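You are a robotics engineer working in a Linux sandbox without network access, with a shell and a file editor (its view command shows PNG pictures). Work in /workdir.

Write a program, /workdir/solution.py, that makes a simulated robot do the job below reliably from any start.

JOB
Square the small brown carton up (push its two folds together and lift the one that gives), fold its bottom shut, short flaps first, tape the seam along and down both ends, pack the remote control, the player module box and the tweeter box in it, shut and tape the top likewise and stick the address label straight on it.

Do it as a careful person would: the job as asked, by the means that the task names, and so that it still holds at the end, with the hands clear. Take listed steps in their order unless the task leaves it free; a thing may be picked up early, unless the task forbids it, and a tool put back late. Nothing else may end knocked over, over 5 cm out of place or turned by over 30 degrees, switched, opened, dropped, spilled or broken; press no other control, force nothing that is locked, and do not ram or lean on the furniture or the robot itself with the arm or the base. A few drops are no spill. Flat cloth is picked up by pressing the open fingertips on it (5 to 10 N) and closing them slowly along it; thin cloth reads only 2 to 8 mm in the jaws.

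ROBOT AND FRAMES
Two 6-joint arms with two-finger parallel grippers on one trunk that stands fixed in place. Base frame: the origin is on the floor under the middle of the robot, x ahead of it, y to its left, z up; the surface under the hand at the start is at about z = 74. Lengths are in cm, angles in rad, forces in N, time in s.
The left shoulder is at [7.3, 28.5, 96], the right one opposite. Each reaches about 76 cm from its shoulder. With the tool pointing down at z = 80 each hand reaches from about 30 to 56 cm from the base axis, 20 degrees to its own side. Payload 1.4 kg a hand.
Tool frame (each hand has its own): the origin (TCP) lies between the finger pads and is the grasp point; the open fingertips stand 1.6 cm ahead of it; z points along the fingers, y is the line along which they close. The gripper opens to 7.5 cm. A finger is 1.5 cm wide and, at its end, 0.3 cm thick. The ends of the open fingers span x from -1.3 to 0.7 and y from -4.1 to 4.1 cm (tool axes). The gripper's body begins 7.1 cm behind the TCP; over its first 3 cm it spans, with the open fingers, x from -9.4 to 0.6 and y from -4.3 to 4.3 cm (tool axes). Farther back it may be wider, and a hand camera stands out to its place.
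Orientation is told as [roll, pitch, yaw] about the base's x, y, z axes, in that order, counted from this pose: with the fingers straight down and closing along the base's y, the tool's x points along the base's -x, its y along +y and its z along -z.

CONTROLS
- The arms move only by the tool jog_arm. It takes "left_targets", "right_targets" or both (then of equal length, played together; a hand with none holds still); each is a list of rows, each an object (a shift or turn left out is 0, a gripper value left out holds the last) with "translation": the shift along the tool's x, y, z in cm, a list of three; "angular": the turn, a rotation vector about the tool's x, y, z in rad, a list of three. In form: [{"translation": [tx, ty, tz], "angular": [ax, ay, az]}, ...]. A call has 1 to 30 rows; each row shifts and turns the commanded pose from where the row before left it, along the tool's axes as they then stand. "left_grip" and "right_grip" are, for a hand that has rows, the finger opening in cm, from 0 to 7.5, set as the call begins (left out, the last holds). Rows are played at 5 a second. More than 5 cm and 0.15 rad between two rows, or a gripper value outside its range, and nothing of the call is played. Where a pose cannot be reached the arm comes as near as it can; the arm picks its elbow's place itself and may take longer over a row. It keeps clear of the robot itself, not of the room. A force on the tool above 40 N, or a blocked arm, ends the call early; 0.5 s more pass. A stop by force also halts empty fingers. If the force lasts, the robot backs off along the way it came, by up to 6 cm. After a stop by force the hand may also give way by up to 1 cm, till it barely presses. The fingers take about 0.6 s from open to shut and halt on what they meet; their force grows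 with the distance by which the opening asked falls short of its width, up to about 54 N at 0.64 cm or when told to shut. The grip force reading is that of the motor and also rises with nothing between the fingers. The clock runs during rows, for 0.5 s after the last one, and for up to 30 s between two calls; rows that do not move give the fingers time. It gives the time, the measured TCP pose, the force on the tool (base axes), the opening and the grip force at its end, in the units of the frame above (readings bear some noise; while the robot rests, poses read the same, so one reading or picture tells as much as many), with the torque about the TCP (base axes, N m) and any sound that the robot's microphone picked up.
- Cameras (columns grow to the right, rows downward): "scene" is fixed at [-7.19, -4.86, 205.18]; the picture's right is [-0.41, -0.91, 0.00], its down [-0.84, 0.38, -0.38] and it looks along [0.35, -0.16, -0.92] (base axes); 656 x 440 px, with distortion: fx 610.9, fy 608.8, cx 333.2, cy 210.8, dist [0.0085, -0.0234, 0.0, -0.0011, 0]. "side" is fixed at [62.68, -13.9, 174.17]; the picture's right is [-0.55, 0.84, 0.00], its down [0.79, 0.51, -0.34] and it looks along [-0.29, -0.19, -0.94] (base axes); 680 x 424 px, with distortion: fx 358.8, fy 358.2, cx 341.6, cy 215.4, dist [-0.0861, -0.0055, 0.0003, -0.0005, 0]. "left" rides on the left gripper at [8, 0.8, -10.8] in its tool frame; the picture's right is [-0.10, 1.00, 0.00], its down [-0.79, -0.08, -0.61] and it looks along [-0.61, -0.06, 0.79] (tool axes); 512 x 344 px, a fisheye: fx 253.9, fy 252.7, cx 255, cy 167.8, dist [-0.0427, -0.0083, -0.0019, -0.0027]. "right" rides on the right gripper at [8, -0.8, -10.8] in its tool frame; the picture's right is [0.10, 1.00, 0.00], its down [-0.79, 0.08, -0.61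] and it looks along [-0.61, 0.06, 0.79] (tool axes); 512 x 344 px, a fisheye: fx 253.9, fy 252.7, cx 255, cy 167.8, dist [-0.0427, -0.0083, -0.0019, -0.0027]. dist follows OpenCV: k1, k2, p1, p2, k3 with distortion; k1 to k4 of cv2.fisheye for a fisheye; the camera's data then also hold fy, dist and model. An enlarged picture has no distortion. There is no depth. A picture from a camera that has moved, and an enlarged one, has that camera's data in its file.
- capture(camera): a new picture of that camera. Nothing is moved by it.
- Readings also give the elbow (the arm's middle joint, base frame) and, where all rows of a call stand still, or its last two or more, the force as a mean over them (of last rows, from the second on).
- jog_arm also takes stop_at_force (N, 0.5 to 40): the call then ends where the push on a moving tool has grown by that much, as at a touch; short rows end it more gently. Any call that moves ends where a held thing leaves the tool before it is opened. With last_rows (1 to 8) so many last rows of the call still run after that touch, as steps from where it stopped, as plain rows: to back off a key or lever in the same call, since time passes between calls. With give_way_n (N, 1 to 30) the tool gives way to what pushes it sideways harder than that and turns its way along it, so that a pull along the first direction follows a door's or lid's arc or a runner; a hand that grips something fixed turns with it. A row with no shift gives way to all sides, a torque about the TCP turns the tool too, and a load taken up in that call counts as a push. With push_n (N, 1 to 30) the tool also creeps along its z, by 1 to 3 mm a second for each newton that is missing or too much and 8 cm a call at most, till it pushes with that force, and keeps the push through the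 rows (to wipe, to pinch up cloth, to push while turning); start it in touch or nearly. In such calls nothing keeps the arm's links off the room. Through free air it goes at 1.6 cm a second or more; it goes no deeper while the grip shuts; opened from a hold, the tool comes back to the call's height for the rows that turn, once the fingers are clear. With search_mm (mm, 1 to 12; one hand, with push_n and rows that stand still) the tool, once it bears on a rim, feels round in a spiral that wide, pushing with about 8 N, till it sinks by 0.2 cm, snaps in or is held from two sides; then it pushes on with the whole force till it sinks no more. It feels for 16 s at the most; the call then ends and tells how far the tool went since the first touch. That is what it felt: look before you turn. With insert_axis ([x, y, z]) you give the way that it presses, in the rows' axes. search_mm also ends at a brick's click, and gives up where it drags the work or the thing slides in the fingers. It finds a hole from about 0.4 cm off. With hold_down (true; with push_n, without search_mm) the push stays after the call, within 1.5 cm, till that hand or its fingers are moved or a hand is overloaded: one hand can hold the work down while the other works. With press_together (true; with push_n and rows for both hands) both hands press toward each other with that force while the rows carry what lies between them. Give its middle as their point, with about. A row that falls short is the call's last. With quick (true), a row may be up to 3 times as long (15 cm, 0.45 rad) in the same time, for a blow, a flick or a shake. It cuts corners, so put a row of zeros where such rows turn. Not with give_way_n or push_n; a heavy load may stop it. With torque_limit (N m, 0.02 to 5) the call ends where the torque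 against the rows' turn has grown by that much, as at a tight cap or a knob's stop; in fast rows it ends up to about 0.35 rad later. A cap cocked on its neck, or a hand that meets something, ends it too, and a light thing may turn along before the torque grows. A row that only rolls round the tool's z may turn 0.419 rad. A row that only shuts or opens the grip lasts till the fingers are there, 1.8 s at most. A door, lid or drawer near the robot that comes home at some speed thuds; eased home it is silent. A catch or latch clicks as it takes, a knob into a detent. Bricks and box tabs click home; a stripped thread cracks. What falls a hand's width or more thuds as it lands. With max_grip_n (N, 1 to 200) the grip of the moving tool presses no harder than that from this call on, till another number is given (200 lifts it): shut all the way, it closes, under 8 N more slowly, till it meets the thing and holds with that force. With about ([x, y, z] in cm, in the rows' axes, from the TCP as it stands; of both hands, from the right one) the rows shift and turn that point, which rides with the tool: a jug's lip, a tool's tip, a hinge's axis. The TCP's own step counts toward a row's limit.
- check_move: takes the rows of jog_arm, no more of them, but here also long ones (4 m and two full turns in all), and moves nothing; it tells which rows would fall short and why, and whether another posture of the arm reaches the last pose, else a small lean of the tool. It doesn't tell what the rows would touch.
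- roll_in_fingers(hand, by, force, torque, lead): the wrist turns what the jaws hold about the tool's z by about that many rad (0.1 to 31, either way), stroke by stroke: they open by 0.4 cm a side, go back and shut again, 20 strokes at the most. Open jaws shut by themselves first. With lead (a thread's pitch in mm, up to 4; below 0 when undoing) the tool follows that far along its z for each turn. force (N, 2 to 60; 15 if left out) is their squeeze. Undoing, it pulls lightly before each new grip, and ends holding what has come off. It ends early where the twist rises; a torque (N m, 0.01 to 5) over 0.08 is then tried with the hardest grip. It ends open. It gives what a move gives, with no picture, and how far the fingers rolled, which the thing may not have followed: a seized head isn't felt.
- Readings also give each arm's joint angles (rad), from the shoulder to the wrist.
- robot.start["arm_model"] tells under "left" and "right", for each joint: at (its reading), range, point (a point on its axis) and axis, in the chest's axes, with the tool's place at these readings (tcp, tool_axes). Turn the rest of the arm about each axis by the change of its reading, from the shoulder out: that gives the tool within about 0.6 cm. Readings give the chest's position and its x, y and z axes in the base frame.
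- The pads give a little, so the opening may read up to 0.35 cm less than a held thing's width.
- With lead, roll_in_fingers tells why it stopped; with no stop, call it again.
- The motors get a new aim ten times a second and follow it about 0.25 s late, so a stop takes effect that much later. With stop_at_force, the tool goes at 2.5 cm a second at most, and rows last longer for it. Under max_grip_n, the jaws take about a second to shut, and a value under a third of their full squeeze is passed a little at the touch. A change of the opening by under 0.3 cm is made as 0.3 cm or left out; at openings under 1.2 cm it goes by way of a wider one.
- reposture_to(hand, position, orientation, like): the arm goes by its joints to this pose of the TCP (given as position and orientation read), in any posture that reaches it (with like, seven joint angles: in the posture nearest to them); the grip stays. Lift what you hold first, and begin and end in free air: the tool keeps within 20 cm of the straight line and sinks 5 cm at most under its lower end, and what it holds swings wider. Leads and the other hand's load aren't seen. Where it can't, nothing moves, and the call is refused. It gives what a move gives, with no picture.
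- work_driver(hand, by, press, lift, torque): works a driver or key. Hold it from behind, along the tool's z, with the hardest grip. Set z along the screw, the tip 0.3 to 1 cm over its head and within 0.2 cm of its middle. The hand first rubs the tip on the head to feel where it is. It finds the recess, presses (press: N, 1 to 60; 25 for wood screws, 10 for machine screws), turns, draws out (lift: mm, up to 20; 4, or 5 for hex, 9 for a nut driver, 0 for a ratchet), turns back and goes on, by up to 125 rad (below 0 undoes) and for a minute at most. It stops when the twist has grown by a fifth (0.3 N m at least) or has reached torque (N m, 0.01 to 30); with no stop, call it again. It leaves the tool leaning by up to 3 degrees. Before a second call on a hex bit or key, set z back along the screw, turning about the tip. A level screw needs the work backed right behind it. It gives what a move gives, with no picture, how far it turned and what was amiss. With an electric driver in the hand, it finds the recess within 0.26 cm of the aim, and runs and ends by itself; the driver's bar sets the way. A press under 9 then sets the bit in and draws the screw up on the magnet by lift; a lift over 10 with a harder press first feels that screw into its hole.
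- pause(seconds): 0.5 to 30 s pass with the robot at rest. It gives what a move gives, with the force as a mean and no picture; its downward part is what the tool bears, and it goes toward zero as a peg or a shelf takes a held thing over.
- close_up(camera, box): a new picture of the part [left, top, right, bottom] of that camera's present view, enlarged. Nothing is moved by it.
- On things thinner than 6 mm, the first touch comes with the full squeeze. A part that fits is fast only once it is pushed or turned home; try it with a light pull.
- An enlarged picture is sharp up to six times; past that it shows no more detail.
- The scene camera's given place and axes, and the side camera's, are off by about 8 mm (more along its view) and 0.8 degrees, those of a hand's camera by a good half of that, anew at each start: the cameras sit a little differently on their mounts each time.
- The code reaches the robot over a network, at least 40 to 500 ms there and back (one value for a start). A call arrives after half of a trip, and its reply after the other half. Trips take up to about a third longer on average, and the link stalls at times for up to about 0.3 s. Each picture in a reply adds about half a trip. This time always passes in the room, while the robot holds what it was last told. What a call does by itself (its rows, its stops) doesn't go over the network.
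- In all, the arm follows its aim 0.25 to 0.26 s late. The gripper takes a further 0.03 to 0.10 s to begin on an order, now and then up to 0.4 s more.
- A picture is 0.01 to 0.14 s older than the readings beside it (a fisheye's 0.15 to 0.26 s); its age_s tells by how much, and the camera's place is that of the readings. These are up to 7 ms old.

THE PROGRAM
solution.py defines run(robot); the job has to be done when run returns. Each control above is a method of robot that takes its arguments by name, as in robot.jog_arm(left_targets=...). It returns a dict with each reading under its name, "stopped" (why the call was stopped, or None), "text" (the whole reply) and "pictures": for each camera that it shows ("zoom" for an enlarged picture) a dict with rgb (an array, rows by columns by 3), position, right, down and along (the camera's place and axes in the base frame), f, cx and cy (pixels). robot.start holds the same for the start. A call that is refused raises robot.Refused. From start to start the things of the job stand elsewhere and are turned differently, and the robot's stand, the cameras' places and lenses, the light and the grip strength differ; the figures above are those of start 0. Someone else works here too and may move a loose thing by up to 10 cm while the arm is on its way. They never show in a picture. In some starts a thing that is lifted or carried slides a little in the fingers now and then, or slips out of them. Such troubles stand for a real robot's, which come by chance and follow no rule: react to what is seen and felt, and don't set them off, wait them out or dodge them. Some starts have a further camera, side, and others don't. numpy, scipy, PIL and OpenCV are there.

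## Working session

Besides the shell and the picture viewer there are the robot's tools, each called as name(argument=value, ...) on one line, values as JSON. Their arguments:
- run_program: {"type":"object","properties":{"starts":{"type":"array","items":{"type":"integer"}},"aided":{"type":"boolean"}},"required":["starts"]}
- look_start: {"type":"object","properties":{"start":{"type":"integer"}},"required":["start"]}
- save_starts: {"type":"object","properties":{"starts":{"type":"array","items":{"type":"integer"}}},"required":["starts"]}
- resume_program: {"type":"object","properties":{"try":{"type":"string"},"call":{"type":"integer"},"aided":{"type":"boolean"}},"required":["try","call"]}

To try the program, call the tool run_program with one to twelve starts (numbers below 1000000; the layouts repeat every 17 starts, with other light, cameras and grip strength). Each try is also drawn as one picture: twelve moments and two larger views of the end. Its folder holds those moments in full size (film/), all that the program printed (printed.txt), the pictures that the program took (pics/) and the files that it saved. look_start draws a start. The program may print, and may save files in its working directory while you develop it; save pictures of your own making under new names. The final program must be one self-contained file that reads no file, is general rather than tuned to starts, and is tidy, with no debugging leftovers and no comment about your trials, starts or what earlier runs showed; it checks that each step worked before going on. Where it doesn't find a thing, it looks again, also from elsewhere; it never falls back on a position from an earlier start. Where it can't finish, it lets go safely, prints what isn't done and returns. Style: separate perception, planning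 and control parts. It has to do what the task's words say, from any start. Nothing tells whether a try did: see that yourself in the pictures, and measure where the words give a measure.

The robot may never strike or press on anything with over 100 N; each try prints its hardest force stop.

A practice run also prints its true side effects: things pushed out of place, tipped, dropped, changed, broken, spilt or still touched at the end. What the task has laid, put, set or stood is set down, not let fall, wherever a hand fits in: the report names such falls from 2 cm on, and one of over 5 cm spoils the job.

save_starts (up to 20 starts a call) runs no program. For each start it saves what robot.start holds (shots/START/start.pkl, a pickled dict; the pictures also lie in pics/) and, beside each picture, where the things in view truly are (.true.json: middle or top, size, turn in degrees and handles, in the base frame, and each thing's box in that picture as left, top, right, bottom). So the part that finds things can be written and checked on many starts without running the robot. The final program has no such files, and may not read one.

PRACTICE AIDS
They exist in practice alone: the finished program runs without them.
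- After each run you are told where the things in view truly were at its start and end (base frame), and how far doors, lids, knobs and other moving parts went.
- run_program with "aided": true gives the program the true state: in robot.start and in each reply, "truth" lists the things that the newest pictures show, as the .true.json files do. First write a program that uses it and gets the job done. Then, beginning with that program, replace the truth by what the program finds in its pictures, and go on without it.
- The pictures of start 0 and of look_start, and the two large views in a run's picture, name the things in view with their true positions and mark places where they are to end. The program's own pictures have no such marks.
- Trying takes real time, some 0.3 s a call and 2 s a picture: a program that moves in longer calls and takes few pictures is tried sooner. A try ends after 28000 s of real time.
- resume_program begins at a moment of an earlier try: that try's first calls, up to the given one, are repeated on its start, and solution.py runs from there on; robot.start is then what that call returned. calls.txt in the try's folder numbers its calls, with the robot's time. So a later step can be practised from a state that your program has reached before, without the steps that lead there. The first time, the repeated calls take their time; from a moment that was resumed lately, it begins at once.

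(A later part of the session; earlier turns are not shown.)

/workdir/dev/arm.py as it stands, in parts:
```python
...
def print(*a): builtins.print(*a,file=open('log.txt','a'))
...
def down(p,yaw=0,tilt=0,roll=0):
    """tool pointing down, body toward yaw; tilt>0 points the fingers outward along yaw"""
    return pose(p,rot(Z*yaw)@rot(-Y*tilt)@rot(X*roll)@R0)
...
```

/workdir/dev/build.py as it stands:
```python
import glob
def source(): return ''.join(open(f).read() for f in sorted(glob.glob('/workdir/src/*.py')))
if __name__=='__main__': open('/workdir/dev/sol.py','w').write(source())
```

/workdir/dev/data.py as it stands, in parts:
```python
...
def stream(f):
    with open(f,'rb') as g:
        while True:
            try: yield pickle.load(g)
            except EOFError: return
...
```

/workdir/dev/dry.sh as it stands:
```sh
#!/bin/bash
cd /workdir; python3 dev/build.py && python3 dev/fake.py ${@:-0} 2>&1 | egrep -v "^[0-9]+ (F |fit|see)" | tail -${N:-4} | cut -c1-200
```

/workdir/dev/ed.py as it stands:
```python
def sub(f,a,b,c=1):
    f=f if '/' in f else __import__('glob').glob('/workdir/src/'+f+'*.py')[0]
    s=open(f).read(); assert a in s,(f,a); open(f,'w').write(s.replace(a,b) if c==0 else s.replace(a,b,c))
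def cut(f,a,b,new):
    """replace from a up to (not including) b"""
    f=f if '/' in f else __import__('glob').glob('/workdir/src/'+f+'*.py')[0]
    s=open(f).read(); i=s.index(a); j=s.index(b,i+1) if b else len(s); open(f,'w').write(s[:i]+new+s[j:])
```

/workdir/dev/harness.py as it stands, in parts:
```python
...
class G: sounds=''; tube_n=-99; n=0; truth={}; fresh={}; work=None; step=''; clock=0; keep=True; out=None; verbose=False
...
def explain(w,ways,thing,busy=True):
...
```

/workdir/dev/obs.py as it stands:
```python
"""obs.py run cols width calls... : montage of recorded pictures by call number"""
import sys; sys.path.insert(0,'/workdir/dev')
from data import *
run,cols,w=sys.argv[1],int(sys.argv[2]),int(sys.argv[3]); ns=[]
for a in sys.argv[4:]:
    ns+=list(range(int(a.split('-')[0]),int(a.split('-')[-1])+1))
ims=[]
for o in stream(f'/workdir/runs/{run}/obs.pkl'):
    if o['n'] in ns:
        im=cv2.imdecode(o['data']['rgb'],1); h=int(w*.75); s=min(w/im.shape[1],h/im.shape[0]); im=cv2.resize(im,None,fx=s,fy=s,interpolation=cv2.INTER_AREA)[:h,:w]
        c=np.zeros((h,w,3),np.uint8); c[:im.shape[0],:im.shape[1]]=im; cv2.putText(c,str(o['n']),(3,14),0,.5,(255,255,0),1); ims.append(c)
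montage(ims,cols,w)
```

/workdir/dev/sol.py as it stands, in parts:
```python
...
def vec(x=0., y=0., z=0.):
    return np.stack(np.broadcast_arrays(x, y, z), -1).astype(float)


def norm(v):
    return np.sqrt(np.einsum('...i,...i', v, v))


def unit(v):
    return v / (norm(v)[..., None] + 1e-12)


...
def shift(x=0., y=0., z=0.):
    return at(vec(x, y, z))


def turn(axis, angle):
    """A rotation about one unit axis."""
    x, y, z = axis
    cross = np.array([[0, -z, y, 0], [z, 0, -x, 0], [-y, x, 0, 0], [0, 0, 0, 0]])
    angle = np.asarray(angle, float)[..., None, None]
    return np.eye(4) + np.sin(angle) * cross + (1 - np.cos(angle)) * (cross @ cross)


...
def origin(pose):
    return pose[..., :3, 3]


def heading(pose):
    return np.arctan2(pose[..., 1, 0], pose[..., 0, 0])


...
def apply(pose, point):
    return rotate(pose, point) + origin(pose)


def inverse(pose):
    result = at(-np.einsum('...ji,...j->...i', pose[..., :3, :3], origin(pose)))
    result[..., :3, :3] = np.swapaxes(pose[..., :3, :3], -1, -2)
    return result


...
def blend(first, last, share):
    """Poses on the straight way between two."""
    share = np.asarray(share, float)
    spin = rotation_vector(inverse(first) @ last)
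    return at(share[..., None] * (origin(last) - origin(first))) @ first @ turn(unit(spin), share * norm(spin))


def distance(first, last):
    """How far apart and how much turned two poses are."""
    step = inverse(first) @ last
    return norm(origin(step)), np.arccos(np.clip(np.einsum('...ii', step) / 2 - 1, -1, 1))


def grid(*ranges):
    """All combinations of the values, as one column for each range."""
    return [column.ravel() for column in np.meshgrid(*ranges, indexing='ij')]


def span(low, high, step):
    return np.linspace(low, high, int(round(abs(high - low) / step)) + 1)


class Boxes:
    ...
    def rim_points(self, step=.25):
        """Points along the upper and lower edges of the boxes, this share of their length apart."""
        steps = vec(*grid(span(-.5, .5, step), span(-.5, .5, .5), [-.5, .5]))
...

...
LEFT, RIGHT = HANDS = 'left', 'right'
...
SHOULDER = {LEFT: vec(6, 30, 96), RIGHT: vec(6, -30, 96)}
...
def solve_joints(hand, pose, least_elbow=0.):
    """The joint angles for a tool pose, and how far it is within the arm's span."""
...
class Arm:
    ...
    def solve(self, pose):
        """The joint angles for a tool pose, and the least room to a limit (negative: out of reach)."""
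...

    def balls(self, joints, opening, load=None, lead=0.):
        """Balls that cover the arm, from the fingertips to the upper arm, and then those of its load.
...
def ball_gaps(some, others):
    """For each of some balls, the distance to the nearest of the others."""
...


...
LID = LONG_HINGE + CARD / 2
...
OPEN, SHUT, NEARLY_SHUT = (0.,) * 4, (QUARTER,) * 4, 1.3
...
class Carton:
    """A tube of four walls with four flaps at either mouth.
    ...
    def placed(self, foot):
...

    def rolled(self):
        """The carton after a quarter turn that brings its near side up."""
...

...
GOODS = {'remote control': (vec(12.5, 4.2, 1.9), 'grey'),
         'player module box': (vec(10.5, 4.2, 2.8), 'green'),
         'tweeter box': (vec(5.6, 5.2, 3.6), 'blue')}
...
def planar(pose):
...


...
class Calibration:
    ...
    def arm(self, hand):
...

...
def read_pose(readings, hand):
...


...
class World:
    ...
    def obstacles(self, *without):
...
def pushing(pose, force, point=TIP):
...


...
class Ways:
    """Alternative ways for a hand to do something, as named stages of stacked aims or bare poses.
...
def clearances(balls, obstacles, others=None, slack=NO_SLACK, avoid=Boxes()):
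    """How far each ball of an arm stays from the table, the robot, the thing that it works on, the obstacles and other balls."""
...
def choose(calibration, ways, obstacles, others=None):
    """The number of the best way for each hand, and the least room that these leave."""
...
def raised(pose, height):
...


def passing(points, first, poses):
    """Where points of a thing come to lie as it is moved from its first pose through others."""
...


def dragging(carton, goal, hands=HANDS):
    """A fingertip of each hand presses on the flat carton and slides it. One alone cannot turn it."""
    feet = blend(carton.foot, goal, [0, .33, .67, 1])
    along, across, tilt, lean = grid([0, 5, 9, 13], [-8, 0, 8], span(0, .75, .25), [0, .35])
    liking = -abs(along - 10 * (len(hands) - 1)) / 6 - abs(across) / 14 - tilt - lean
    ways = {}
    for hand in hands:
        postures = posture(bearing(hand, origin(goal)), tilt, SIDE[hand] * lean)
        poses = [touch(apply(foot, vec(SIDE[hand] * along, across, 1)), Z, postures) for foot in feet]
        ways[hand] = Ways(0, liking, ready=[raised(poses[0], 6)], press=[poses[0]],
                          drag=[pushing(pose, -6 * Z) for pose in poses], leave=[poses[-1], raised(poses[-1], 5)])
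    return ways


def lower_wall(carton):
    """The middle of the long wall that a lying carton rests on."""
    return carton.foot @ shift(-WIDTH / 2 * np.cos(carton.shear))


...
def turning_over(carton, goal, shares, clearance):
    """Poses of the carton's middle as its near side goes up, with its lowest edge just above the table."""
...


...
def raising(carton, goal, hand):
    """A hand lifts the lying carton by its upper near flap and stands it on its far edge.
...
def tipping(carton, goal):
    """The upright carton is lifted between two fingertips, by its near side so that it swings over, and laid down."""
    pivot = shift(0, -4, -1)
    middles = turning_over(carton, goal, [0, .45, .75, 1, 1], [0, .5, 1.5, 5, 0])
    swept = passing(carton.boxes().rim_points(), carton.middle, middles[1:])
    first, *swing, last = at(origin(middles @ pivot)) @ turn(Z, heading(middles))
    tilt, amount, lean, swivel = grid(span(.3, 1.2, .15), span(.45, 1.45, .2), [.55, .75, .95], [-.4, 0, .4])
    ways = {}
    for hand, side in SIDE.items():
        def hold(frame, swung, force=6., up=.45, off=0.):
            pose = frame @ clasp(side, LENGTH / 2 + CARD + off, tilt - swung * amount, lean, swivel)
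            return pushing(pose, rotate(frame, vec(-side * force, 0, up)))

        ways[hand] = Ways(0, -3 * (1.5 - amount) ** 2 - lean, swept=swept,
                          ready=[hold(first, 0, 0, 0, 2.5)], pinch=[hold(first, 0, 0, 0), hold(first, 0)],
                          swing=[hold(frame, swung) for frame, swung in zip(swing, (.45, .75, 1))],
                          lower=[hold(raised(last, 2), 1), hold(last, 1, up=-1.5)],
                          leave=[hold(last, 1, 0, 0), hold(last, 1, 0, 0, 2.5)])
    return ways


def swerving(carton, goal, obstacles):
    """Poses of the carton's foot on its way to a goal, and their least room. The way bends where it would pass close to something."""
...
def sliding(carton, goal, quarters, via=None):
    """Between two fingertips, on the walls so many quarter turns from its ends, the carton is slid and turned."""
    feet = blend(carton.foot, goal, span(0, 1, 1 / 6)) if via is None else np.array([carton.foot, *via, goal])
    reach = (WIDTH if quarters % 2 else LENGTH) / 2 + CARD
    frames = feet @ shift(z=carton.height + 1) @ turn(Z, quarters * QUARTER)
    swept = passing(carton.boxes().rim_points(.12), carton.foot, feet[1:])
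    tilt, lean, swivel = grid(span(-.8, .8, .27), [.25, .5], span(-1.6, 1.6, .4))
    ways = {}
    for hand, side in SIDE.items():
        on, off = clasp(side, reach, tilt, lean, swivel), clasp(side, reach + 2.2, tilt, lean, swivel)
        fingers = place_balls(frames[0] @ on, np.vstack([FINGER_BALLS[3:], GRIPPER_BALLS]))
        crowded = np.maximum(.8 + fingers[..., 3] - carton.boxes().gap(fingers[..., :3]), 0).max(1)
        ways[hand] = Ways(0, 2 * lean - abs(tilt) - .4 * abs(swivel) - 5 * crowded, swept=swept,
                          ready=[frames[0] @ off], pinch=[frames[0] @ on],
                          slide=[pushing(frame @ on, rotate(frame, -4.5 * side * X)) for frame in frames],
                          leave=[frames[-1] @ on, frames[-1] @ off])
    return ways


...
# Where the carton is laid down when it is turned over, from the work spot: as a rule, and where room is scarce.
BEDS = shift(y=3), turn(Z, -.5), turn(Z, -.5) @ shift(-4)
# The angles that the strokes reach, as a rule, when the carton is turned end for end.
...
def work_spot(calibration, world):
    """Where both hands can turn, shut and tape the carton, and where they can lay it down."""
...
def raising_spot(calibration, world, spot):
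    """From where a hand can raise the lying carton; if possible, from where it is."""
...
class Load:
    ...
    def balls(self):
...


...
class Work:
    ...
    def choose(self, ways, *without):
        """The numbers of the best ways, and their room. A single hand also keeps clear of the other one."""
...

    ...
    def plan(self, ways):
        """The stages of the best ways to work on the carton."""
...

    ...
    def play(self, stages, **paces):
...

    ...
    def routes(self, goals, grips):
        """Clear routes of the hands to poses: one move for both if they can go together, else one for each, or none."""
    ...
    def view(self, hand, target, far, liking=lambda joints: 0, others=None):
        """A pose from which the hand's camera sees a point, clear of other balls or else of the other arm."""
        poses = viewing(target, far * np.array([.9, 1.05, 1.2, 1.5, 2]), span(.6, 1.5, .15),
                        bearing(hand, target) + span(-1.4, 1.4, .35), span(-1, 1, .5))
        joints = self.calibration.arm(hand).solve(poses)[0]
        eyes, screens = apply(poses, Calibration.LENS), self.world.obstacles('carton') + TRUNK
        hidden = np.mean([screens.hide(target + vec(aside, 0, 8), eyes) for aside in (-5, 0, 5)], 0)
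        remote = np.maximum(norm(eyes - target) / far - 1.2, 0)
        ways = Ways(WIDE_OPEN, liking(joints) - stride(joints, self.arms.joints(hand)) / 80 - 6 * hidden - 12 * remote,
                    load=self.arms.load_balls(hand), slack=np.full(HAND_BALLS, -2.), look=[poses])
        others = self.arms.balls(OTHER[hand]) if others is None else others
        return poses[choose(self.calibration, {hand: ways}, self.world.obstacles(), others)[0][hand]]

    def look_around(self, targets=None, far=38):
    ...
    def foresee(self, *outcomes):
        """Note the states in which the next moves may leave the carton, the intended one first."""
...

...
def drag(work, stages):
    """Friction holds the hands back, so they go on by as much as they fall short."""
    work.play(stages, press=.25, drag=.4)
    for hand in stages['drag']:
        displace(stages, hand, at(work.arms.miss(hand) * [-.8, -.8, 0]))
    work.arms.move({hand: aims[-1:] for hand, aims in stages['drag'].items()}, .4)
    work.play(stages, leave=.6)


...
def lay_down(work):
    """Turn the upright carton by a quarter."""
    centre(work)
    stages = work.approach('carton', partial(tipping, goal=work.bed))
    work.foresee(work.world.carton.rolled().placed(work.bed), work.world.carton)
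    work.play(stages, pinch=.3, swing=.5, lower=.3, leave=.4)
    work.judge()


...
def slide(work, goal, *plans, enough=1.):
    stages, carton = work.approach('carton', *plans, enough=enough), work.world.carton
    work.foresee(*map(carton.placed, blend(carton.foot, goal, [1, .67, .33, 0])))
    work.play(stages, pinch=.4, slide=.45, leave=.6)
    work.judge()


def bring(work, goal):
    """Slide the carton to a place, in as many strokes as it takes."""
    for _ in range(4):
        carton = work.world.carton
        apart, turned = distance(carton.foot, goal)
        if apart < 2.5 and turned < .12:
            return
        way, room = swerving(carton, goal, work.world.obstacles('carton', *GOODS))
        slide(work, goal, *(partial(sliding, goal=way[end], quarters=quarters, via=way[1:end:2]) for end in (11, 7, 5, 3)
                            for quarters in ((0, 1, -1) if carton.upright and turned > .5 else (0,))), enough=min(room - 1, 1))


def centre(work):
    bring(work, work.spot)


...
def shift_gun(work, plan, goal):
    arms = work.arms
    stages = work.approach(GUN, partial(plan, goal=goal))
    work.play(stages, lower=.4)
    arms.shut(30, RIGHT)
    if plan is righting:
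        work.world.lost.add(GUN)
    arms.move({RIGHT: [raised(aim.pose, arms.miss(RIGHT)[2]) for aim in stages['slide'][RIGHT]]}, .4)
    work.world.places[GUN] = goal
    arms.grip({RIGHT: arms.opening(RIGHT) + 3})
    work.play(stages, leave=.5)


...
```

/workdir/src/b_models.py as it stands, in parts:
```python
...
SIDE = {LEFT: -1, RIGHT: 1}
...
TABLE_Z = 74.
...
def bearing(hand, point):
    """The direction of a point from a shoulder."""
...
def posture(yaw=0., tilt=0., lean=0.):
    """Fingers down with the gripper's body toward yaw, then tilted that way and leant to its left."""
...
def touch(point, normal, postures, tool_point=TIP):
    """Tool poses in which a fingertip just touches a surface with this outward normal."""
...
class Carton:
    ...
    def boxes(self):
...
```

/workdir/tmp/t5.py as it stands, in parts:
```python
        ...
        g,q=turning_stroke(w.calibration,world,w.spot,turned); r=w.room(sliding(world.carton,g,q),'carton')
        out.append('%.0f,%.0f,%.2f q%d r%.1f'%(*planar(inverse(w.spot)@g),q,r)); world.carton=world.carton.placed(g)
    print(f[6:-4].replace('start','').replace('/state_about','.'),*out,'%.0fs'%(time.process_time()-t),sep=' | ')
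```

```bash
cd /workdir && python3 - <<'E'
import sys; sys.path.insert(0,'dev')
from ed import *
cut('d2','''    """The upright carton is lifted between two fingertips''','''    tilt, amount, lean''','''    """The upright carton is lifted between two fingertips, by its near side so that it swings over, and laid down.

    It may swing a little too far or not far enough.
    """
    pivot = shift(0, -4, -1)
    first, last = (at(origin(middle @ pivot)) @ turn(Z, heading(middle)) for middle in turning_over(carton, goal, [0, 1], 0))
    swing = [*raised(first, np.array([2, 4.5])), *blend(raised(first, 6.5), raised(last, 5), [0, .5, 1])]
    swept = passing(carton.boxes().rim_points(), carton.middle @ pivot, [*swing, last] @ turn(X, [-.2, -.5, -1.8, -1.2, -1.2, -QUARTER]))
''')
sub('d2','zip(swing, (.45, .75, 1))','zip(swing, (.2, .45, .8, .9, 1))')
cut('d2','def dragging','def lower_wall','''def dragging(carton, goal, hands=HANDS):
    """A fingertip of each hand presses on the carton and slides it. One alone cannot turn it."""
    feet, top = blend(carton.foot, goal, [0, .33, .67, 1]), carton.boxes().rim_points()[:, 2].max() - TABLE_Z - .2
    along, across, tilt, lean = grid([0, 5, 9, 13], [-8, 0, 8], span(0, .75, .25), [0, .35])
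    liking = -abs(along - 10 * (len(hands) - 1)) / 6 - abs(across) / 14 - tilt - lean
    ways, size = {}, 1 if carton.shear < .3 else .5
    for hand in hands:
        postures = posture(bearing(hand, origin(goal)), tilt, SIDE[hand] * lean)
        poses = [touch(apply(foot, vec(SIDE[hand] * size * along, size * across, top)), Z, postures) for foot in feet]
        ways[hand] = Ways(0, liking, ready=[raised(poses[0], 6)], press=[poses[0]],
                          drag=[pushing(pose, -6 * Z) for pose in poses], leave=[poses[-1], raised(poses[-1], 5)])
    return ways


''')
E
sed -n 160,262p src/b_models.py
```

```text
    lead = np.abs(rotate(inverse(postures), normal)) @ TIP_HALF
    return tip_at(point + lead[..., None] * normal, postures, tool_point)


# =============================================================================
# Models of the things
# =============================================================================

LENGTH, WIDTH, FLAP, CARD = 20., 14., 7., .36
LONG_HINGE, SHORT_HINGE = 4.82, 4.44
LID = LONG_HINGE + CARD / 2
NEAR, RIGHT_END, FAR, LEFT_END = range(4)
LONG_FLAPS, SHORT_FLAPS = (NEAR, FAR), (LEFT_END, RIGHT_END)
END = {LEFT: LEFT_END, RIGHT: RIGHT_END}
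FLAT = .035
OPEN, SHUT, NEARLY_SHUT = (0.,) * 4, (QUARTER,) * 4, 1.3


@dataclass(frozen=True)
class Carton:
    """A tube of four walls with four flaps at either mouth.

    Its x runs to the right end wall. Upright, its first four flaps are the upper
    ones; lying, they are the near ones. A flap's angle is 0 in line with its wall.
    """
    x: float
    y: float
    yaw: float
    upright: bool = False
    shear: float = QUARTER
    flaps: tuple = (0.,) * 8

    @property
    def height(self):
        """The height of the tube's middle above the table."""
        if self.upright:
            return max(LID, LONG_HINGE + FLAP * np.cos(min(self.flaps[4::2])))
        return CARD + WIDTH / 2 * np.sin(self.shear)

    @property
    def is_shut(self):
        """Whether the long flaps at its first mouth lie flat."""
        return min(self.flaps[NEAR], self.flaps[FAR]) > NEARLY_SHUT

    @property
    def foot(self):
        return shift(self.x, self.y, TABLE_Z) @ turn(Z, self.yaw)

    @property
    def middle(self):
        return self.foot @ shift(z=self.height)

    @property
    def top(self):
        return self.middle @ shift(z=LID)

    def walls(self):
        """The middles of the walls: x along the wall, y inward, z toward the first mouth."""
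        along, across = X * LENGTH / 2, rotate(turn(Z, self.shear), X * WIDTH / 2)
        tube = self.middle @ turn(X, 0 if self.upright else QUARTER)
        return (tube @ at([-across, along, across, -along]) @ turn(Z, [0, self.shear, np.pi, np.pi + self.shear])
                @ shift(y=-CARD / 2))

    def hinges(self):
        """The middles of the eight hinges: y inward, z along the unfolded flap."""
        walls, up = self.walls(), shift(z=[LONG_HINGE, SHORT_HINGE] * 2)
        return np.concatenate([walls @ up, walls @ turn(Y, np.pi) @ up])

    def boxes(self):
        flaps = self.hinges() @ turn(X, -np.array(self.flaps)) @ shift(z=FLAP / 2)
        return Boxes(np.concatenate([self.walls(), flaps]),
                     [[LENGTH, CARD, 2 * LONG_HINGE], [WIDTH, CARD, 2 * SHORT_HINGE]] * 2
                     + [[LENGTH - .3, CARD, FLAP], [WIDTH - .5, CARD, FLAP]] * 4)

    def placed(self, foot):
        return replace(self, x=foot[0, 3], y=foot[1, 3], yaw=heading(foot))

    def rolled(self):
        """The carton after a quarter turn that brings its near side up."""
        order = (6, 5, 4, 7, 2, 1, 0, 3) if self.upright else range(8)
        return replace(self, upright=not self.upright, flaps=tuple(self.flaps[index] for index in order))

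    def folded(self, angles):
        """The same carton with some flaps at other angles."""
        return replace(self, flaps=tuple(angles.get(index, angle) for index, angle in enumerate(self.flaps)))


# The tape gun's x runs from its handle to its roller, its z out of the red hub.
GUN, GUN_LYING = 'tape gun', shift(z=2.9)
ROLLER, ROLLER_RADIUS = vec(14.15, -5.05), 1.2
HUB, HUB_RADIUS = vec(3.7, .82, 2.25), 3.55
HANDLE_Y, HANDLE_WIDTH = -1.95, 2.2
GUN_WEIGHT, GUN_BALANCE = 4.3, vec(1.5, -.3)
GUN_BALLS = np.array([[*ROLLER[:2], z, 1.3] for z in (-1.8, 0, 1.8)] + [[11, -2.8, 0, 2.]]
                     + [[HUB[0] + 2.7 * np.cos(a), HUB[1] + 2.7 * np.sin(a), 0, 3.] for a in np.arange(8) * np.pi / 4]
                     + [[x, HANDLE_Y, 0, 1.7] for x in (-14, -11.5, -9, -6.5, -4)])

# The things to pack: their sizes, with the jaws closing along y, and their colours.
GOODS = {'remote control': (vec(12.5, 4.2, 1.9), 'grey'),
         'player module box': (vec(10.5, 4.2, 2.8), 'green'),
         'tweeter box': (vec(5.6, 5.2, 3.6), 'blue')}
```

```bash
cd /workdir && python3 - <<'E'
import sys; sys.path.insert(0,'dev')
from ed import *
sub('d2',"carton.boxes().rim_points()[:, 2].max() - TABLE_Z - .2","carton.height + (LID if carton.upright else carton.height) - .2")
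sub('d2',"""press=[poses[0]],
                          drag=[pushing""","""touch=[poses[0]],
                          slide=[pushing""")
sub('d2',"ready=[frames[0] @ off], pinch=[frames[0] @ on],","ready=[frames[0] @ off], touch=[frames[0] @ on],")
sub('g3',"work.play(stages, press=.25, drag=.4)","work.play(stages, touch=.25, slide=.4)")
sub('g3',"stages['drag']","stages['slide']",0)
sub('g3',"work.play(stages, pinch=.4, slide=.45, leave=.6)","work.play(stages, touch=.4, slide=.45, leave=.6)")
cut('g3','''    """Slide the carton to a place, in as many''','def centre','''    """Slide the carton to a place, in as many strokes as it takes. Where its walls cannot be got at, it is dragged by its top."""
    for _ in range(4):
        carton = work.world.carton
        apart, turned = distance(carton.foot, goal)
        if apart < 2.5 and turned < .12:
            return
        way, room = swerving(carton, goal, work.world.obstacles('carton', *GOODS))
        plans = [partial(sliding, goal=way[end], quarters=quarters, via=way[1:end:2]) for end in (11, 7, 5, 3)
                 for quarters in ((0, 1, -1) if carton.upright and turned > .5 else (0,))]
        if (carton.is_shut or not carton.upright) and all(work.room(plan(carton), 'carton', *GOODS) < -.8 for plan in plans):
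            plans += [partial(dragging, goal=way[end], hands=hands) for hands in (HANDS, [RIGHT], [LEFT]) for end in (9, 5)]
        slide(work, goal, *plans, enough=min(room - 1, 1))


''')
sub('d3',"BEDS = shift(y=3), turn(Z, -.5), turn(Z, -.5) @ shift(-4)","BEDS = shift(y=3), shift(y=.5), turn(Z, -.5), turn(Z, -.5) @ shift(-4)")
E
python3 dev/build.py; cat > tmp/t6.py <<'E'
import sys,glob; sys.path.insert(0,'/workdir/dev')
from harness import *
n,w,T=pickle.load(open('runs/077_start75/state_fail.pkl','rb')); G.work=w; c=w.world.carton
goal=raising_spot(w.calibration,w.world,w.spot); way,room=swerving(c,goal,w.world.obstacles('carton',*GOODS)); print(np.round(planar(c.foot),2),np.round(planar(goal),2),room)
print([round(float(w.room(sliding(c,way[e],0,way[1:e:2]),'carton')),1) for e in (11,7,5,3)],[round(float(w.room(dragging(c,way[e],h),'carton')),1) for h in (HANDS,[RIGHT],[LEFT]) for e in (9,5)])
for f in sys.argv[1:]:
    n,w,T=pickle.load(open(f'runs/{f.replace("_","_start")}/state_room.pkl','rb')); G.work=w; t=time.process_time()
    old=pickle.load(open(f'runs/{f.replace("_","_start")}/state_square.pkl','rb'))[1]
    spot,bed=work_spot(w.calibration,w.world); c=Carton(*planar(spot),upright=True,flaps=SHUT+OPEN); w.world.places={k:v for k,v in w.world.places.items() if k not in GOODS}
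    F=lambda p:'%.0f,%.0f,%.2f'%tuple(planar(p))
    print(f,F(old.spot),F(inverse(old.spot)@old.bed),'->',F(spot),F(inverse(spot)@bed),'tip %.1f'%w.room(tipping(c,bed),'carton'),explain(w,tipping(c,bed),'carton'),'raise %.1f'%max(w.room(raising(c.rolled().placed(bed),spot,h),'carton') for h in HANDS),'%.0fs'%(time.process_time()-t),flush=True)
E
(python3 tmp/t6.py 077_15 077_75 077_56 077_57 077_55 > tmp/o1.txt & python3 tmp/t6.py 077_66 074_58 077_62 077_81 074_59 074_67 077_70| tail -n +3 > tmp/o2.txt; wait); cat tmp/o1.txt tmp/o2.txt
```

```text
[ 42.4 -29.5  -0.6] [ 41.  -22.3  -1.7] -1.197572
[-4.4, -4.4, -4.4, -4.4] [1.9, 1.9, 3.0, 3.0, 1.9, 1.9]
077_15 34,-24,-1.57 0,0,-0.50 -> 34,-24,-1.57 0,0,-0.50 tip 0.6 pair/swept raise 1.0 117s
077_75 38,-22,-1.66 0,3,0.00 -> 38,-22,-1.66 0,3,0.00 tip 0.8 pair/swept raise 1.4 21s
077_56 38,-10,-1.48 0,3,-0.00 -> 38,-10,-1.48 0,3,-0.00 tip 1.9 pair/swept raise 1.4 35s
077_57 38,-22,-1.66 0,3,0.00 -> 38,-22,-1.66 0,3,0.00 tip 2.6 r:reach:ready0@0 raise 1.4 4s
077_55 40,-22,-1.66 0,3,0.00 -> 38,-22,-1.66 0,3,0.00 tip 2.9 r:self:swing3@30 raise 1.4 3s
077_66 34,-24,-1.57 0,0,-0.50 -> 34,-24,-1.57 0,0,-0.50 tip 0.6 pair/swept raise 0.8 114s
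074_58 36,-20,-1.40 0,3,-0.00 -> 36,-22,-1.66 0,3,0.00 tip 1.6 r:obst:leave11@34 raise 1.0 32s
077_62 40,-14,-1.57 0,3,0.00 -> 40,-14,-1.57 0,3,0.00 tip 2.6 r:reach:pinch1@0 raise 1.8 9s
077_81 40,-18,-1.66 0,3,0.00 -> 40,-18,-1.66 0,3,0.00 tip 3.0 r:self:ready0@30 raise 1.7 4s
074_59 38,-22,-1.66 0,3,0.00 -> 38,-22,-1.66 0,3,0.00 tip 1.2 pair/swept raise 1.4 21s
074_67 42,-12,-1.57 0,3,0.00 -> 40,-14,-1.57 0,3,0.00 tip 2.6 r:obst:leave11@32 raise 1.8 15s
077_70 40,-14,-1.57 0,3,0.00 -> 40,-14,-1.57 0,3,0.00 tip 3.0 pair/swept raise 1.8 8s
```

```bash
cd /workdir && python3 - <<'E'
import sys; sys.path.insert(0,'dev')
from ed import *
sub('d2',"span(.45, 1.45, .2), [.55","span(.45, 1.25, .2), [.55")
sub('g3',"""    work.foresee(work.world.carton.rolled().placed(work.bed), work.world.carton)
    work.play(stages, pinch=.3""","""    lying = work.world.carton.rolled().placed(work.bed)
    work.foresee(lying, work.world.carton, lying.rolled().placed(work.bed @ shift(y=7)))
    work.play(stages, pinch=.3""")
E
python3 dev/build.py; cat > tmp/t7.py <<'E'
import sys,glob; sys.path.insert(0,'/workdir/dev')
from harness import *
from data import stream
run,st,a,b=sys.argv[1:5]
n,w,T=pickle.load(open(f'runs/{run}/state_{st}.pkl','rb')); G.work=w
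for n,step,cmd,aims,r,loads,hs in stream(f'runs/{run}/hist.pkl'):
    if int(a)<=n<=int(b):
        B={h:w.calibration.arm(h).balls(solve_joints(h,read_pose(r,h))[0],r[h+'_grip_width']) for h in HANDS}
        g=ball_gaps(B[LEFT],B[RIGHT]); k=ball_gaps(B[LEFT][:,4:],B[RIGHT][:,4:]); o=w.world.obstacles()
        print(n,*[h[0]+':'+getattr(aims[h],'name','') for h in hs],'arm %.1f@%d/%d rk %.1f'%(g.min(),g.argmin(),ball_gaps(B[RIGHT],B[LEFT]).argmin(),k.min()),*['%s %s %.1f@%d'%(h[0],np.round(r[h+'_position']),(c:=clearances(B[h],o)).min(),c.argmin()) for h in HANDS])
E
python3 tmp/t7.py 077_start56 seal2 480 500;  python3 tmp/t7.py 077_start15 pack1 645 665; python3 dev/tapes.py 077
```

```text
489 r: arm 35.7@15/44 rk 34.4 l [44. -9. 98.] 3.8@1 r [  6. -84.  84.] 6.4@43
490 r: arm 36.2@15/44 rk 34.9 l [44. -9. 98.] 3.8@1 r [  4. -85.  82.] 5.5@1
493 l: r: arm 3.1@15/44 rk 2.2 l [ 17. -35. 100.] -4.4@11 r [  3. -80.  86.] 6.6@43
494 l: arm 3.1@15/44 rk 2.2 l [ 17. -35. 100.] -4.4@11 r [  3. -80.  86.] 6.6@43
495 r: arm 3.1@15/44 rk 2.2 l [ 17. -35. 100.] -4.5@11 r [  3. -80.  86.] 6.6@43
496 l:leave arm 8.1@15/44 rk 7.0 l [ 16. -32. 105.] 2.8@7 r [  3. -80.  86.] 6.6@43
497 r:leave arm 7.8@15/44 rk 6.8 l [ 16. -32. 105.] 2.7@7 r [  3. -79.  93.] 6.5@43
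648 r: arm 14.3@1/30 rk 15.6 l [ 24.   1. 112.] 7.5@43 r [ 34. -17.  92.] 4.1@2
649 r: arm 15.1@1/30 rk 16.3 l [ 24.   1. 112.] 7.5@43 r [ 34. -17.  90.] 3.4@6
650 r: arm 15.9@0/30 rk 17.1 l [ 24.   1. 112.] 7.5@43 r [ 34. -17.  88.] 2.5@12
651 r: arm 17.0@0/30 rk 18.2 l [ 24.   1. 112.] 7.5@43 r [ 34. -17.  86.] 2.2@12
652 r: arm 18.1@0/30 rk 19.3 l [ 24.   1. 112.] 7.5@43 r [ 34. -17.  84.] 2.2@12
653 r: arm 19.3@0/30 rk 20.6 l [ 24.   1. 112.] 7.5@43 r [ 34. -17.  82.] 1.9@26
654 r: arm 20.1@0/30 rk 20.9 l [ 24.   1. 112.] 7.5@43 r [ 36. -18.  80.] 1.3@12
655 r: arm 21.1@0/30 rk 21.0 l [ 24.   1. 112.] 7.5@43 r [ 36. -18.  79.] 0.9@12
656 r: arm 21.5@13/41 rk 20.9 l [ 24.   1. 112.] 7.5@43 r [ 37. -19.  78.] 0.4@12
657 r:set_down arm 21.0@15/41 rk 20.6 l [ 24.   1. 112.] 7.5@43 r [ 37. -19.  76.] -0.7@31
658 r: arm 21.1@15/41 rk 20.6 l [ 24.   1. 112.] 7.5@43 r [ 37. -19.  77.] -0.7@31
659 r:leave arm 14.0@1/30 rk 15.2 l [ 24.   1. 112.] 7.5@43 r [ 34. -18.  94.] 4.1@0
660 r: arm 18.7@1/30 rk 19.2 l [ 24.   1. 112.] 7.5@43 r [ 33. -24.  97.] 5.6@1
```

View /workdir/tmp/a.png

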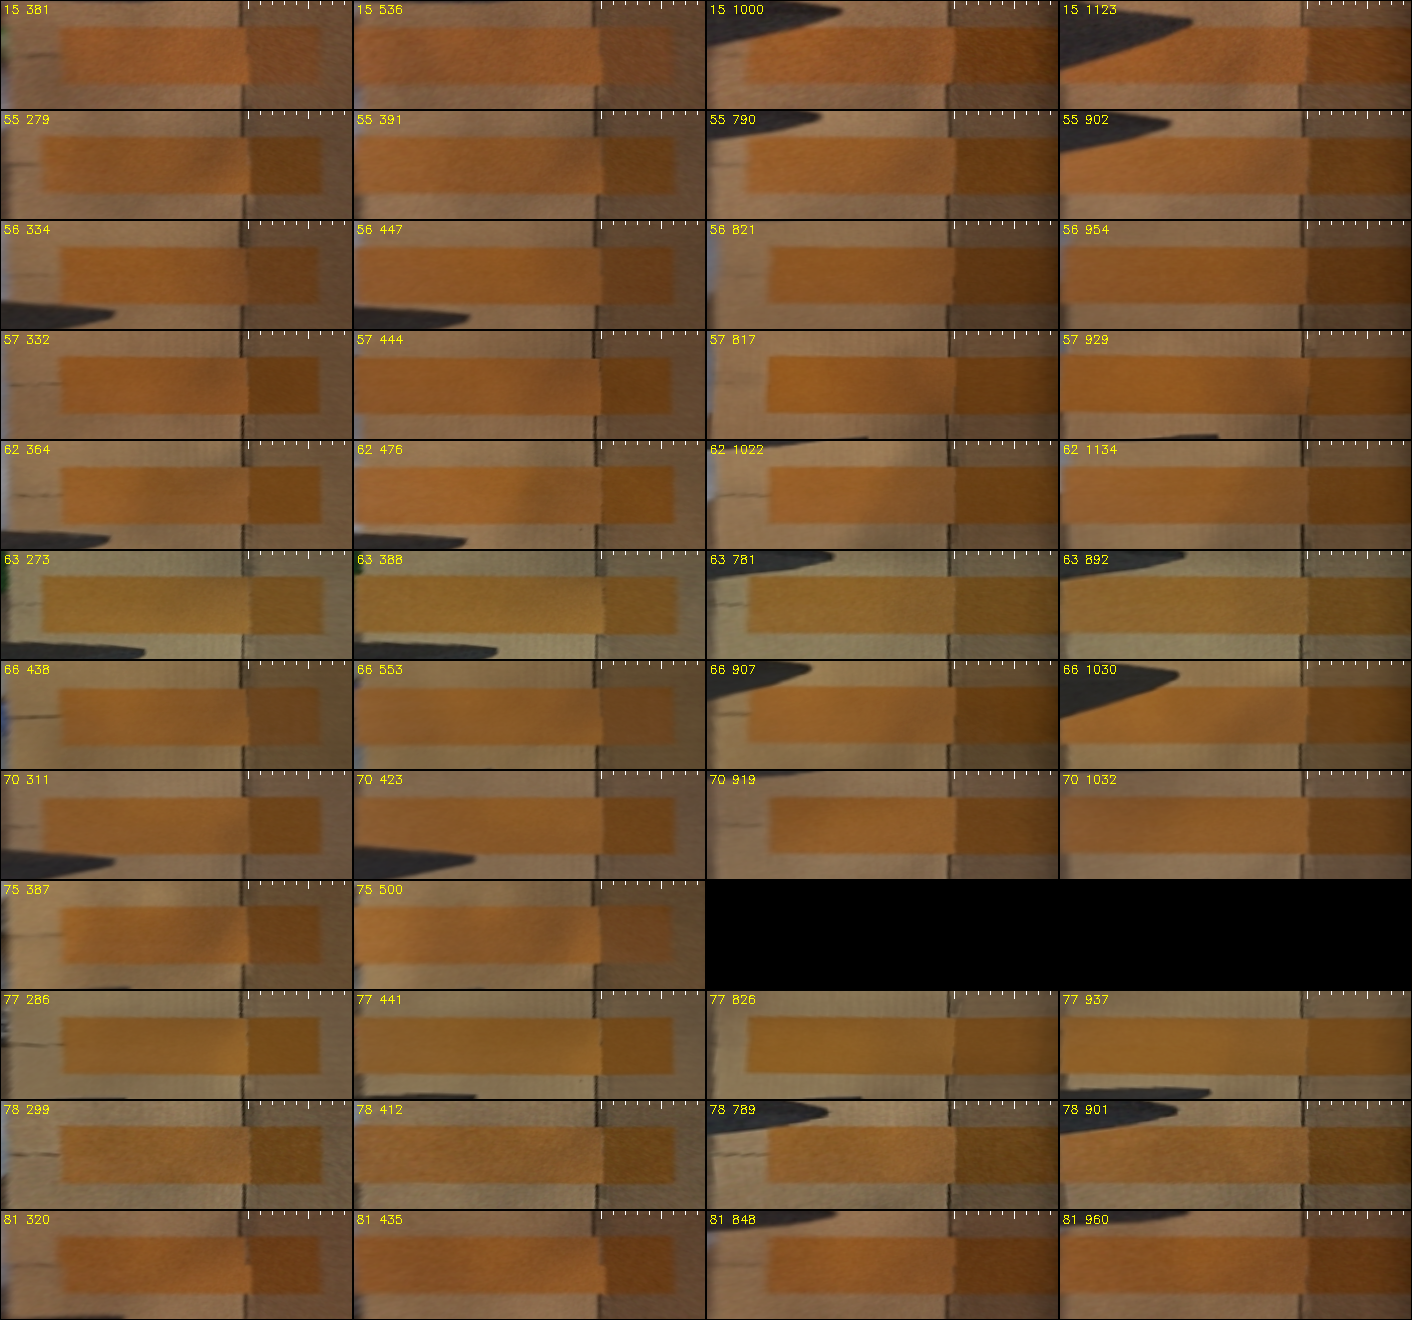

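```bash
cd /workdir && python3 - <<'E'
import sys; sys.path.insert(0,'dev')
from ed import *
sub('f_','''        """A pose from which the hand's camera sees a point, clear of other balls or else of the other arm."""''','''        """A pose from which the hand's camera sees a point, or if need be a nearer one, clear of other balls or else of the other arm."""''')
sub('f_','''        return poses[choose(self.calibration, {hand: ways}, self.world.obstacles(), others)[0][hand]]
''','''        numbers, room = choose(self.calibration, {hand: ways}, self.world.obstacles(), others)
        beyond = (target - SHOULDER[hand] - 35 * X) * [1, 1, 0]
        if room < -.5 and norm(beyond) > 30:
            return self.view(hand, target - 15 * unit(beyond), far, liking, others)
        return poses[numbers[hand]]
''')
E
python3 dev/build.py; cat > tmp/t8.py <<'E'
import sys,glob; sys.path.insert(0,'/workdir/dev')
from harness import *
for run in ('077_start56','077_start77'):
  n,w,T=pickle.load(open(f'runs/{run}/state_pack1.pkl','rb')); G.work=w
  for t in ([4,-85],[-9,-69],[10,-55],[30,-66],[40,-20],[50,15],[36,40]):
    t=vec(*t,74); l=w.view(LEFT,t,32,others=np.array([[30,-50,105,22.]*2])); a=G.room; arm=w.calibration.arm(LEFT)
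    r=w.view(RIGHT,t,32,others=arm.balls(arm.solve(l)[0],7.5)); print(t[:2],origin(l).round(),'%.1f'%a,origin(r).round(),'%.1f'%G.room,len(w.routes({LEFT:l,RIGHT:r},{})),end='; ')
E
python3 tmp/t8.py; awk '$1>=478 && $1<=520' runs/077_start56/log.txt | cut -c1-120;  awk '$1>=590 && $1<=790' runs/077_start62/log.txt | cut -c1-120; dev/dry.sh 7
```

```text
[  4. -85.] [ 23. -17. 105.] 3.0 [  2. -70.  95.] 3.0 1; [ -9. -69.] [  4. -15. 104.] 0.6 [ -6. -58.  97.] 3.0 1; [ 10. -55.] [ 21. -16. 105.] 3.0 [ 11. -53.  99.] 3.0 1; [ 30. -66.] [ 12. -21. 110.] 3.0 [ 20. -61.  97.] 3.0 1; [ 40. -20.] [39. -9. 97.] 3.0 [ 30. -33.  93.] 3.0 1; [50. 15.] [47. 16. 90.] 3.0 [31. 12. 90.] 1.9 1; [36. 40.] [36. 38. 95.] 3.0 [24. 25. 90.] 3.0 1; [  4. -85.] [ 23. -17. 105.] 3.0 [  7. -68.  92.] 3.0 1; [ -9. -69.] [  4. -15. 104.] 0.6 [ -2. -56.  95.] 3.0 1; [ 10. -55.] [ 21. -16. 105.] 3.0 [  9. -51.  99.] 3.0 1; [ 30. -66.] [ 32. -11. 105.] 3.0 [ 22. -57.  97.] 3.0 1; [ 40. -20.] [ 27. -15.  95.] 3.0 [ 31. -34.  93.] 3.0 1; [50. 15.] [47. 16. 90.] 3.0 [35.  2. 90.] 3.0 1; [36. 40.] [37. 38. 90.] 3.0 [30. 21. 90.] 3.0 1; 479 == pack1 t=732 cpu=151
487 see remot moved14 [-10.1 -9.4 32.4]
488 see remot [-10.1 -9.5 31]
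488 siding remo r [2 -87] [11 -78] 0s
492 see remot None
493 TEXT left: row 12 (row 12: meets the other arm; short by 3.6 cm and 0.087 rad) / right: row 12 (row 12: meets the ot
493 TROUBLE a hand does not reach its aim look_around:2597 travel:2577 follow:2335 _play:2413 _jog:2439 _give_up:2447
503 see remot moved13 [-0.2 -0.6 1.6]
602 TEXT stop 5 (right hand): the held thing left the tool
602 TROUBLE a move was stopped play:2524 move:2295 _move:2372 _play:2413 _jog:2430 _give_up:2447
609 see playe rL moved3 rest1 [0.9 1.5 -0.4]
616 see playe [0.8 1.6 -0.1]
620 see playe [0.8 1.6 -0.1]
625 see playe [0.6 1.6 -0.3]
630 see playe [0.7 1.5 -0.7]
641 held play [1 -3] 0.00 [-0 0.2 3.3]
641 TROUBLE the player module box slides in the fingers pack:3216
646 held play [-0 -0] -0.00 [0 0.1 3.3]
649 held play [0 0.1] 0.00 [-0.7 -0.2 4.2]
651 TEXT right: row 1 (row 1: the arm can't take that pose from this posture; short by 0.0 cm and 0.052 rad)
662 see playe [0.7 1.4 -0]
666 see playe [0.7 1.5 -0.1]
671 see playe [0.7 1.5 0]
676 see playe [0.6 1.4 -0.6]
680 held play [1 -3] -2.00 [-0.2 -0.2 3.9]
681 held play [0 -0] -0.00 [-0.2 -0.2 4]
683 held play [0 -0] -0.00 [-0.3 -0.3 3.9]
691 see playe [0.8 1.5 -0.5]
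696 see playe [0.7 1.4 -1.1]
700 held play [1.1 -3] -2.00 [-0.3 -0.1 4]
701 held play [0 -0] -0.00 [-0.3 -0.1 4]
703 held play [0 -0] 0.00 [-0.3 -0.2 4]
711 see playe [0.7 1.5 0.3]
716 see playe [0.7 1.5 -0.3]
720 held play [1.1 -3] -1.00 [-0.3 -0.2 3.9]
721 held play [0 -0] -0.00 [-0.3 -0.2 4]
723 held play [0 -0] -0.00 [-0.4 -0.2 4]
731 see playe [0.7 1.5 -0.2]
736 see playe [0.6 1.5 -0.5]
740 held play [1.2 -3] -1.00 [-0.2 -0.2 3.9]
741 held play [0 -0] -0.00 [-0.2 -0.2 3.9]
743 held play [-0 -0] 0.00 [-0.3 -0.2 3.8]
746 TROUBLE the player module box cannot be picked up pack:3212 pick_up:2757
759 see playe [0.7 1.4 0.1]
763 see playe [0.7 1.4 0.1]
768 see playe [0.7 1.5 -0.6]
773 see playe [0.7 1.3 -0.1]
340 == seal4 t=861 cpu=105
366 == label t=951 cpu=113
385 == clear t=1002 cpu=114
386 == end t=1003 cpu=114
```

```bash
cd /workdir && sed -n 150,237p src/c5_things.py; python3 dev/obs.py 077_start62 4 400 640 641 675 676 680 700 776 777; python3 dev/thing.py 077_start62 "player" 590 800 | cut -c1-60 | tr '\n' ';'
```

```text
    """Whether tape runs up the right end wall and along the seam past its middle."""
    wall = carton.top @ shift(LENGTH / 2 + CARD) @ turn(Y, QUARTER)
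    return all(tape_at([*wall @ shift([3.9, 1.6]), *carton.top @ shift([8.8, 5.9, 3, 0])], carton, pictures))


def read_flaps(world, pictures):
    """The carton with its upper flaps at the angles that the pictures bear out best; if in doubt, the expected ones."""
    carton, obstacles, angles = world.carton, world.obstacles('carton'), QUARTER - span(0, 1.9, .1)

    def evidence(boxes):
        outlines = [Outline(picture, Model(None, 'card', 1.), boxes, obstacles) for picture in pictures]
        return sum(((strengths * np.exp(-offsets ** 2 / 12)).max(1) - .25).sum()
                   for offsets, strengths in (outline.edges(6) for outline in outlines if len(outline.pixels) > 4))

    shut = carton.folded(dict(enumerate(SHUT)))
    if carton.is_shut and sum(tape_at(shut.top @ shift(span(-8.8, 8.8, 2.9)), shut, pictures)) > 1:
        return shut
    for flap in (NEAR, FAR, RIGHT_END, LEFT_END):
        trials = np.r_[carton.flaps[flap], angles]
        scores = [evidence(carton.folded({flap: angle}).boxes()) for angle in trials] - 2 * (trials != trials[0])
        carton = carton.folded({flap: trials[np.argmax(scores - np.minimum(30 * abs(trials - trials[0]), 12))]})
    return carton


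def shows_packed(carton, name, pictures):
    """Whether a good part of a thing's colour shows inside the open carton."""
    points = apply(carton.foot, patch(LENGTH - 1, WIDTH - 1, 3 * Z))
    return any(likeness(pick(picture.colours, picture.project(points[picture.shows(points, carton.boxes())])), GOODS[name][1]).sum() > 36
               for picture in pictures)


def fit_label(world, expected, droop, pictures, calibration):
    """The label's pose near an expected one, or None. It hangs down from its free end by about this droop, which is left out."""
    def varied(along, across, yaw, up=0., roll=0., pitch=0.):
        return expected @ shift(-LABEL_HOLD, 0, up) @ turn(Z, yaw) @ turn(X, roll) @ turn(Y, pitch) @ shift(LABEL_HOLD + along, across)

    for picture in pictures:
        picture.loads = {}
    prior = Estimate.guess(calibration, [0, 0, 0, 0, 0, droop], [1.2, 1.2, .1, *(.01 + droop * vec(.8, .2, .15))])
    estimate = fit(Model(lambda *values: standing(varied(*values), LABEL), 'white'), pictures, prior, world.obstacles('carton', 'label'))
    return varied(*estimate.values[:3]) if estimate.support > .35 else None


def calibrate(world, calibration, pictures):
    """Learn the errors of arms and cameras from many views of the flat carton. Tells whether enough of them agree."""
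    model = Model(lambda x, y, yaw: Carton(x, y, yaw, shear=FLAT).boxes(), 'card')
    obstacles, agreeing = world.obstacles('carton'), []
    prior = estimate = Estimate.guess(calibration, planar(world.carton.foot), [2, 2, .1])
    for picture in pictures:
        better = fit(model, [picture], estimate, obstacles)
        if better.support > .4:
            estimate = better
            agreeing.append(picture)
    if any(sum(picture.camera == hand for picture in agreeing) < .7 * sum(picture.camera == hand for picture in pictures) for hand in HANDS):
        return False
    estimate = fit(model, agreeing, prior, obstacles, estimate.mean)
    calibration.errors = calibration.surveyed = estimate.errors
    calibration.certainty = leading(estimate.certainty, ERRORS)
    world.carton = Carton(*estimate.values, shear=FLAT)
    return True


def fit_held(name, held, picture, calibration):
    """Where a thing has slid to between the jaws, as the pose of its foot in the tool's frame."""
    tool = Calibration(calibration.surveyed).arm(picture.camera).pose(picture.joints[picture.camera])
    _, colour, shape = LOOKS[name]

    def slid(x, z, angle):
        return shift(x, 0, z) @ turn(Y, angle) @ held

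    picture.loads = {}
    near, far = (fit(Model(lambda *slip: shape(tool @ slid(*slip)), colour), [picture], Estimate.guess(calibration, np.zeros(3), doubt))
                 for doubt in ([.4, .4, .06], [2, 2.5, .2]))
    best = far if far.support > near.support + .15 else near
    return slid(*best.values) if best.support > .4 else held


def fit_carried(world, name, expected, pictures, calibration):
    """Where cameras in the room see a thing in a hand, near its pose by the arm's readings."""
    def moved(*motion):
        return at(origin(expected)) @ twist(np.array(motion)) @ attitude(expected)

    _, colour, shape = LOOKS[name]
    for picture in pictures:
        picture.loads = {}
    estimate = fit(Model(lambda *motion: shape(moved(*motion)), colour), pictures,
                   Estimate.guess(calibration, np.zeros(6), [1, 1, .5, .015, .015, .015]), world.obstacles())
    return moved(*estimate.values) if estimate.support > .4 else expected
590 r: [ -2.8 -69.8  75.4 148. ] ;602 r:lift [ -3.  -69.7  75.4 152. ] ;631 r:lower [ -2.8 -69.4  75.4 151. ] ;632 r:lower [ -2.6 -69.1  75.4 151. ] ;633 r:lift [ -2.3 -69.5  81.3 151. ] ;635 r: [ 43.1 -29.7  96.7 107. ] ;636 r: [ 39.7 -10.8  95.4  90. ] ;645 r:leave [ 39.5 -12.1 102.2  90. ] ;647 r: [ 19.1 -66.5  85.2 135. ] ;648 r: [ -2.6 -69.1  77.9 151. ] ;650 r:set_down [ -2.6 -69.   75.4 151. ] ;651 r: [ -2.7 -68.7  75.4 151. ] ;677 r:lower [ -2.4 -68.2  75.4 149. ] ;678 r:lower [ -2.2 -67.9  75.4 150. ] ;679 r:lift [ -2.  -68.2  81.4 150. ] ;682 r: [ -2.3 -67.9  78.4 150. ] ;684 r:set_down [ -2.4 -68.1  75.4 151. ] ;697 r:lower [ -2.2 -67.9  75.4 150. ] ;698 r:lower [ -2.1 -67.6  75.4 150. ] ;699 r:lift [ -1.7 -67.9  81.2 150. ] ;702 r: [ -2.1 -67.5  78.2 150. ] ;704 r:set_down [ -2.1 -67.6  75.4 150. ] ;718 r:lower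 [ -1.8 -67.2  75.4 150. ] ;719 r:lift [ -1.4 -67.4  81.4 149. ] ;722 r: [ -1.7 -67.1  78.3 149. ] ;724 r:set_down [ -1.7 -67.3  75.4 150. ] ;737 r:lower [ -1.5 -66.9  75.4 149. ] ;739 r:lift [ -1.2 -67.1  81.3 149. ] ;742 r: [ -1.4 -66.9  78.3 149. ] ;744 r:set_down [ -1.4 -66.8  75.4 149. ] ;774 r:lower [ -1.1 -66.2  75.4 147. ] ;775 r:lift [ -0.8 -66.4  81.3 147. ] ;777 r: [ 44.3 -32.4  96.9 101. ] ;778 r: [ 40.  -11.1  95.1  90. ] ;784 r: [ 39.8 -10.8  93.1  89. ] ;785 r: [ 39.8 -10.7  91.   89. ] ;786 r: [ 39.7 -10.8  89.   89. ] ;787 r: [ 39.8 -10.7  87.   89. ] ;788 r: [ 39.9 -10.7  84.8  89. ] ;789 r: [ 39.9 -10.7  82.8  89. ] ;790 r: [ 38.9 -11.   81.1  89. ] ;791 r: [ 38.2 -11.2  79.6  89. ] ;792 r:set_down [ 37.8 -12.3  77.6  89. ] ;793 r: [ 37.6 -12.2  76.1  89. ] ;
```

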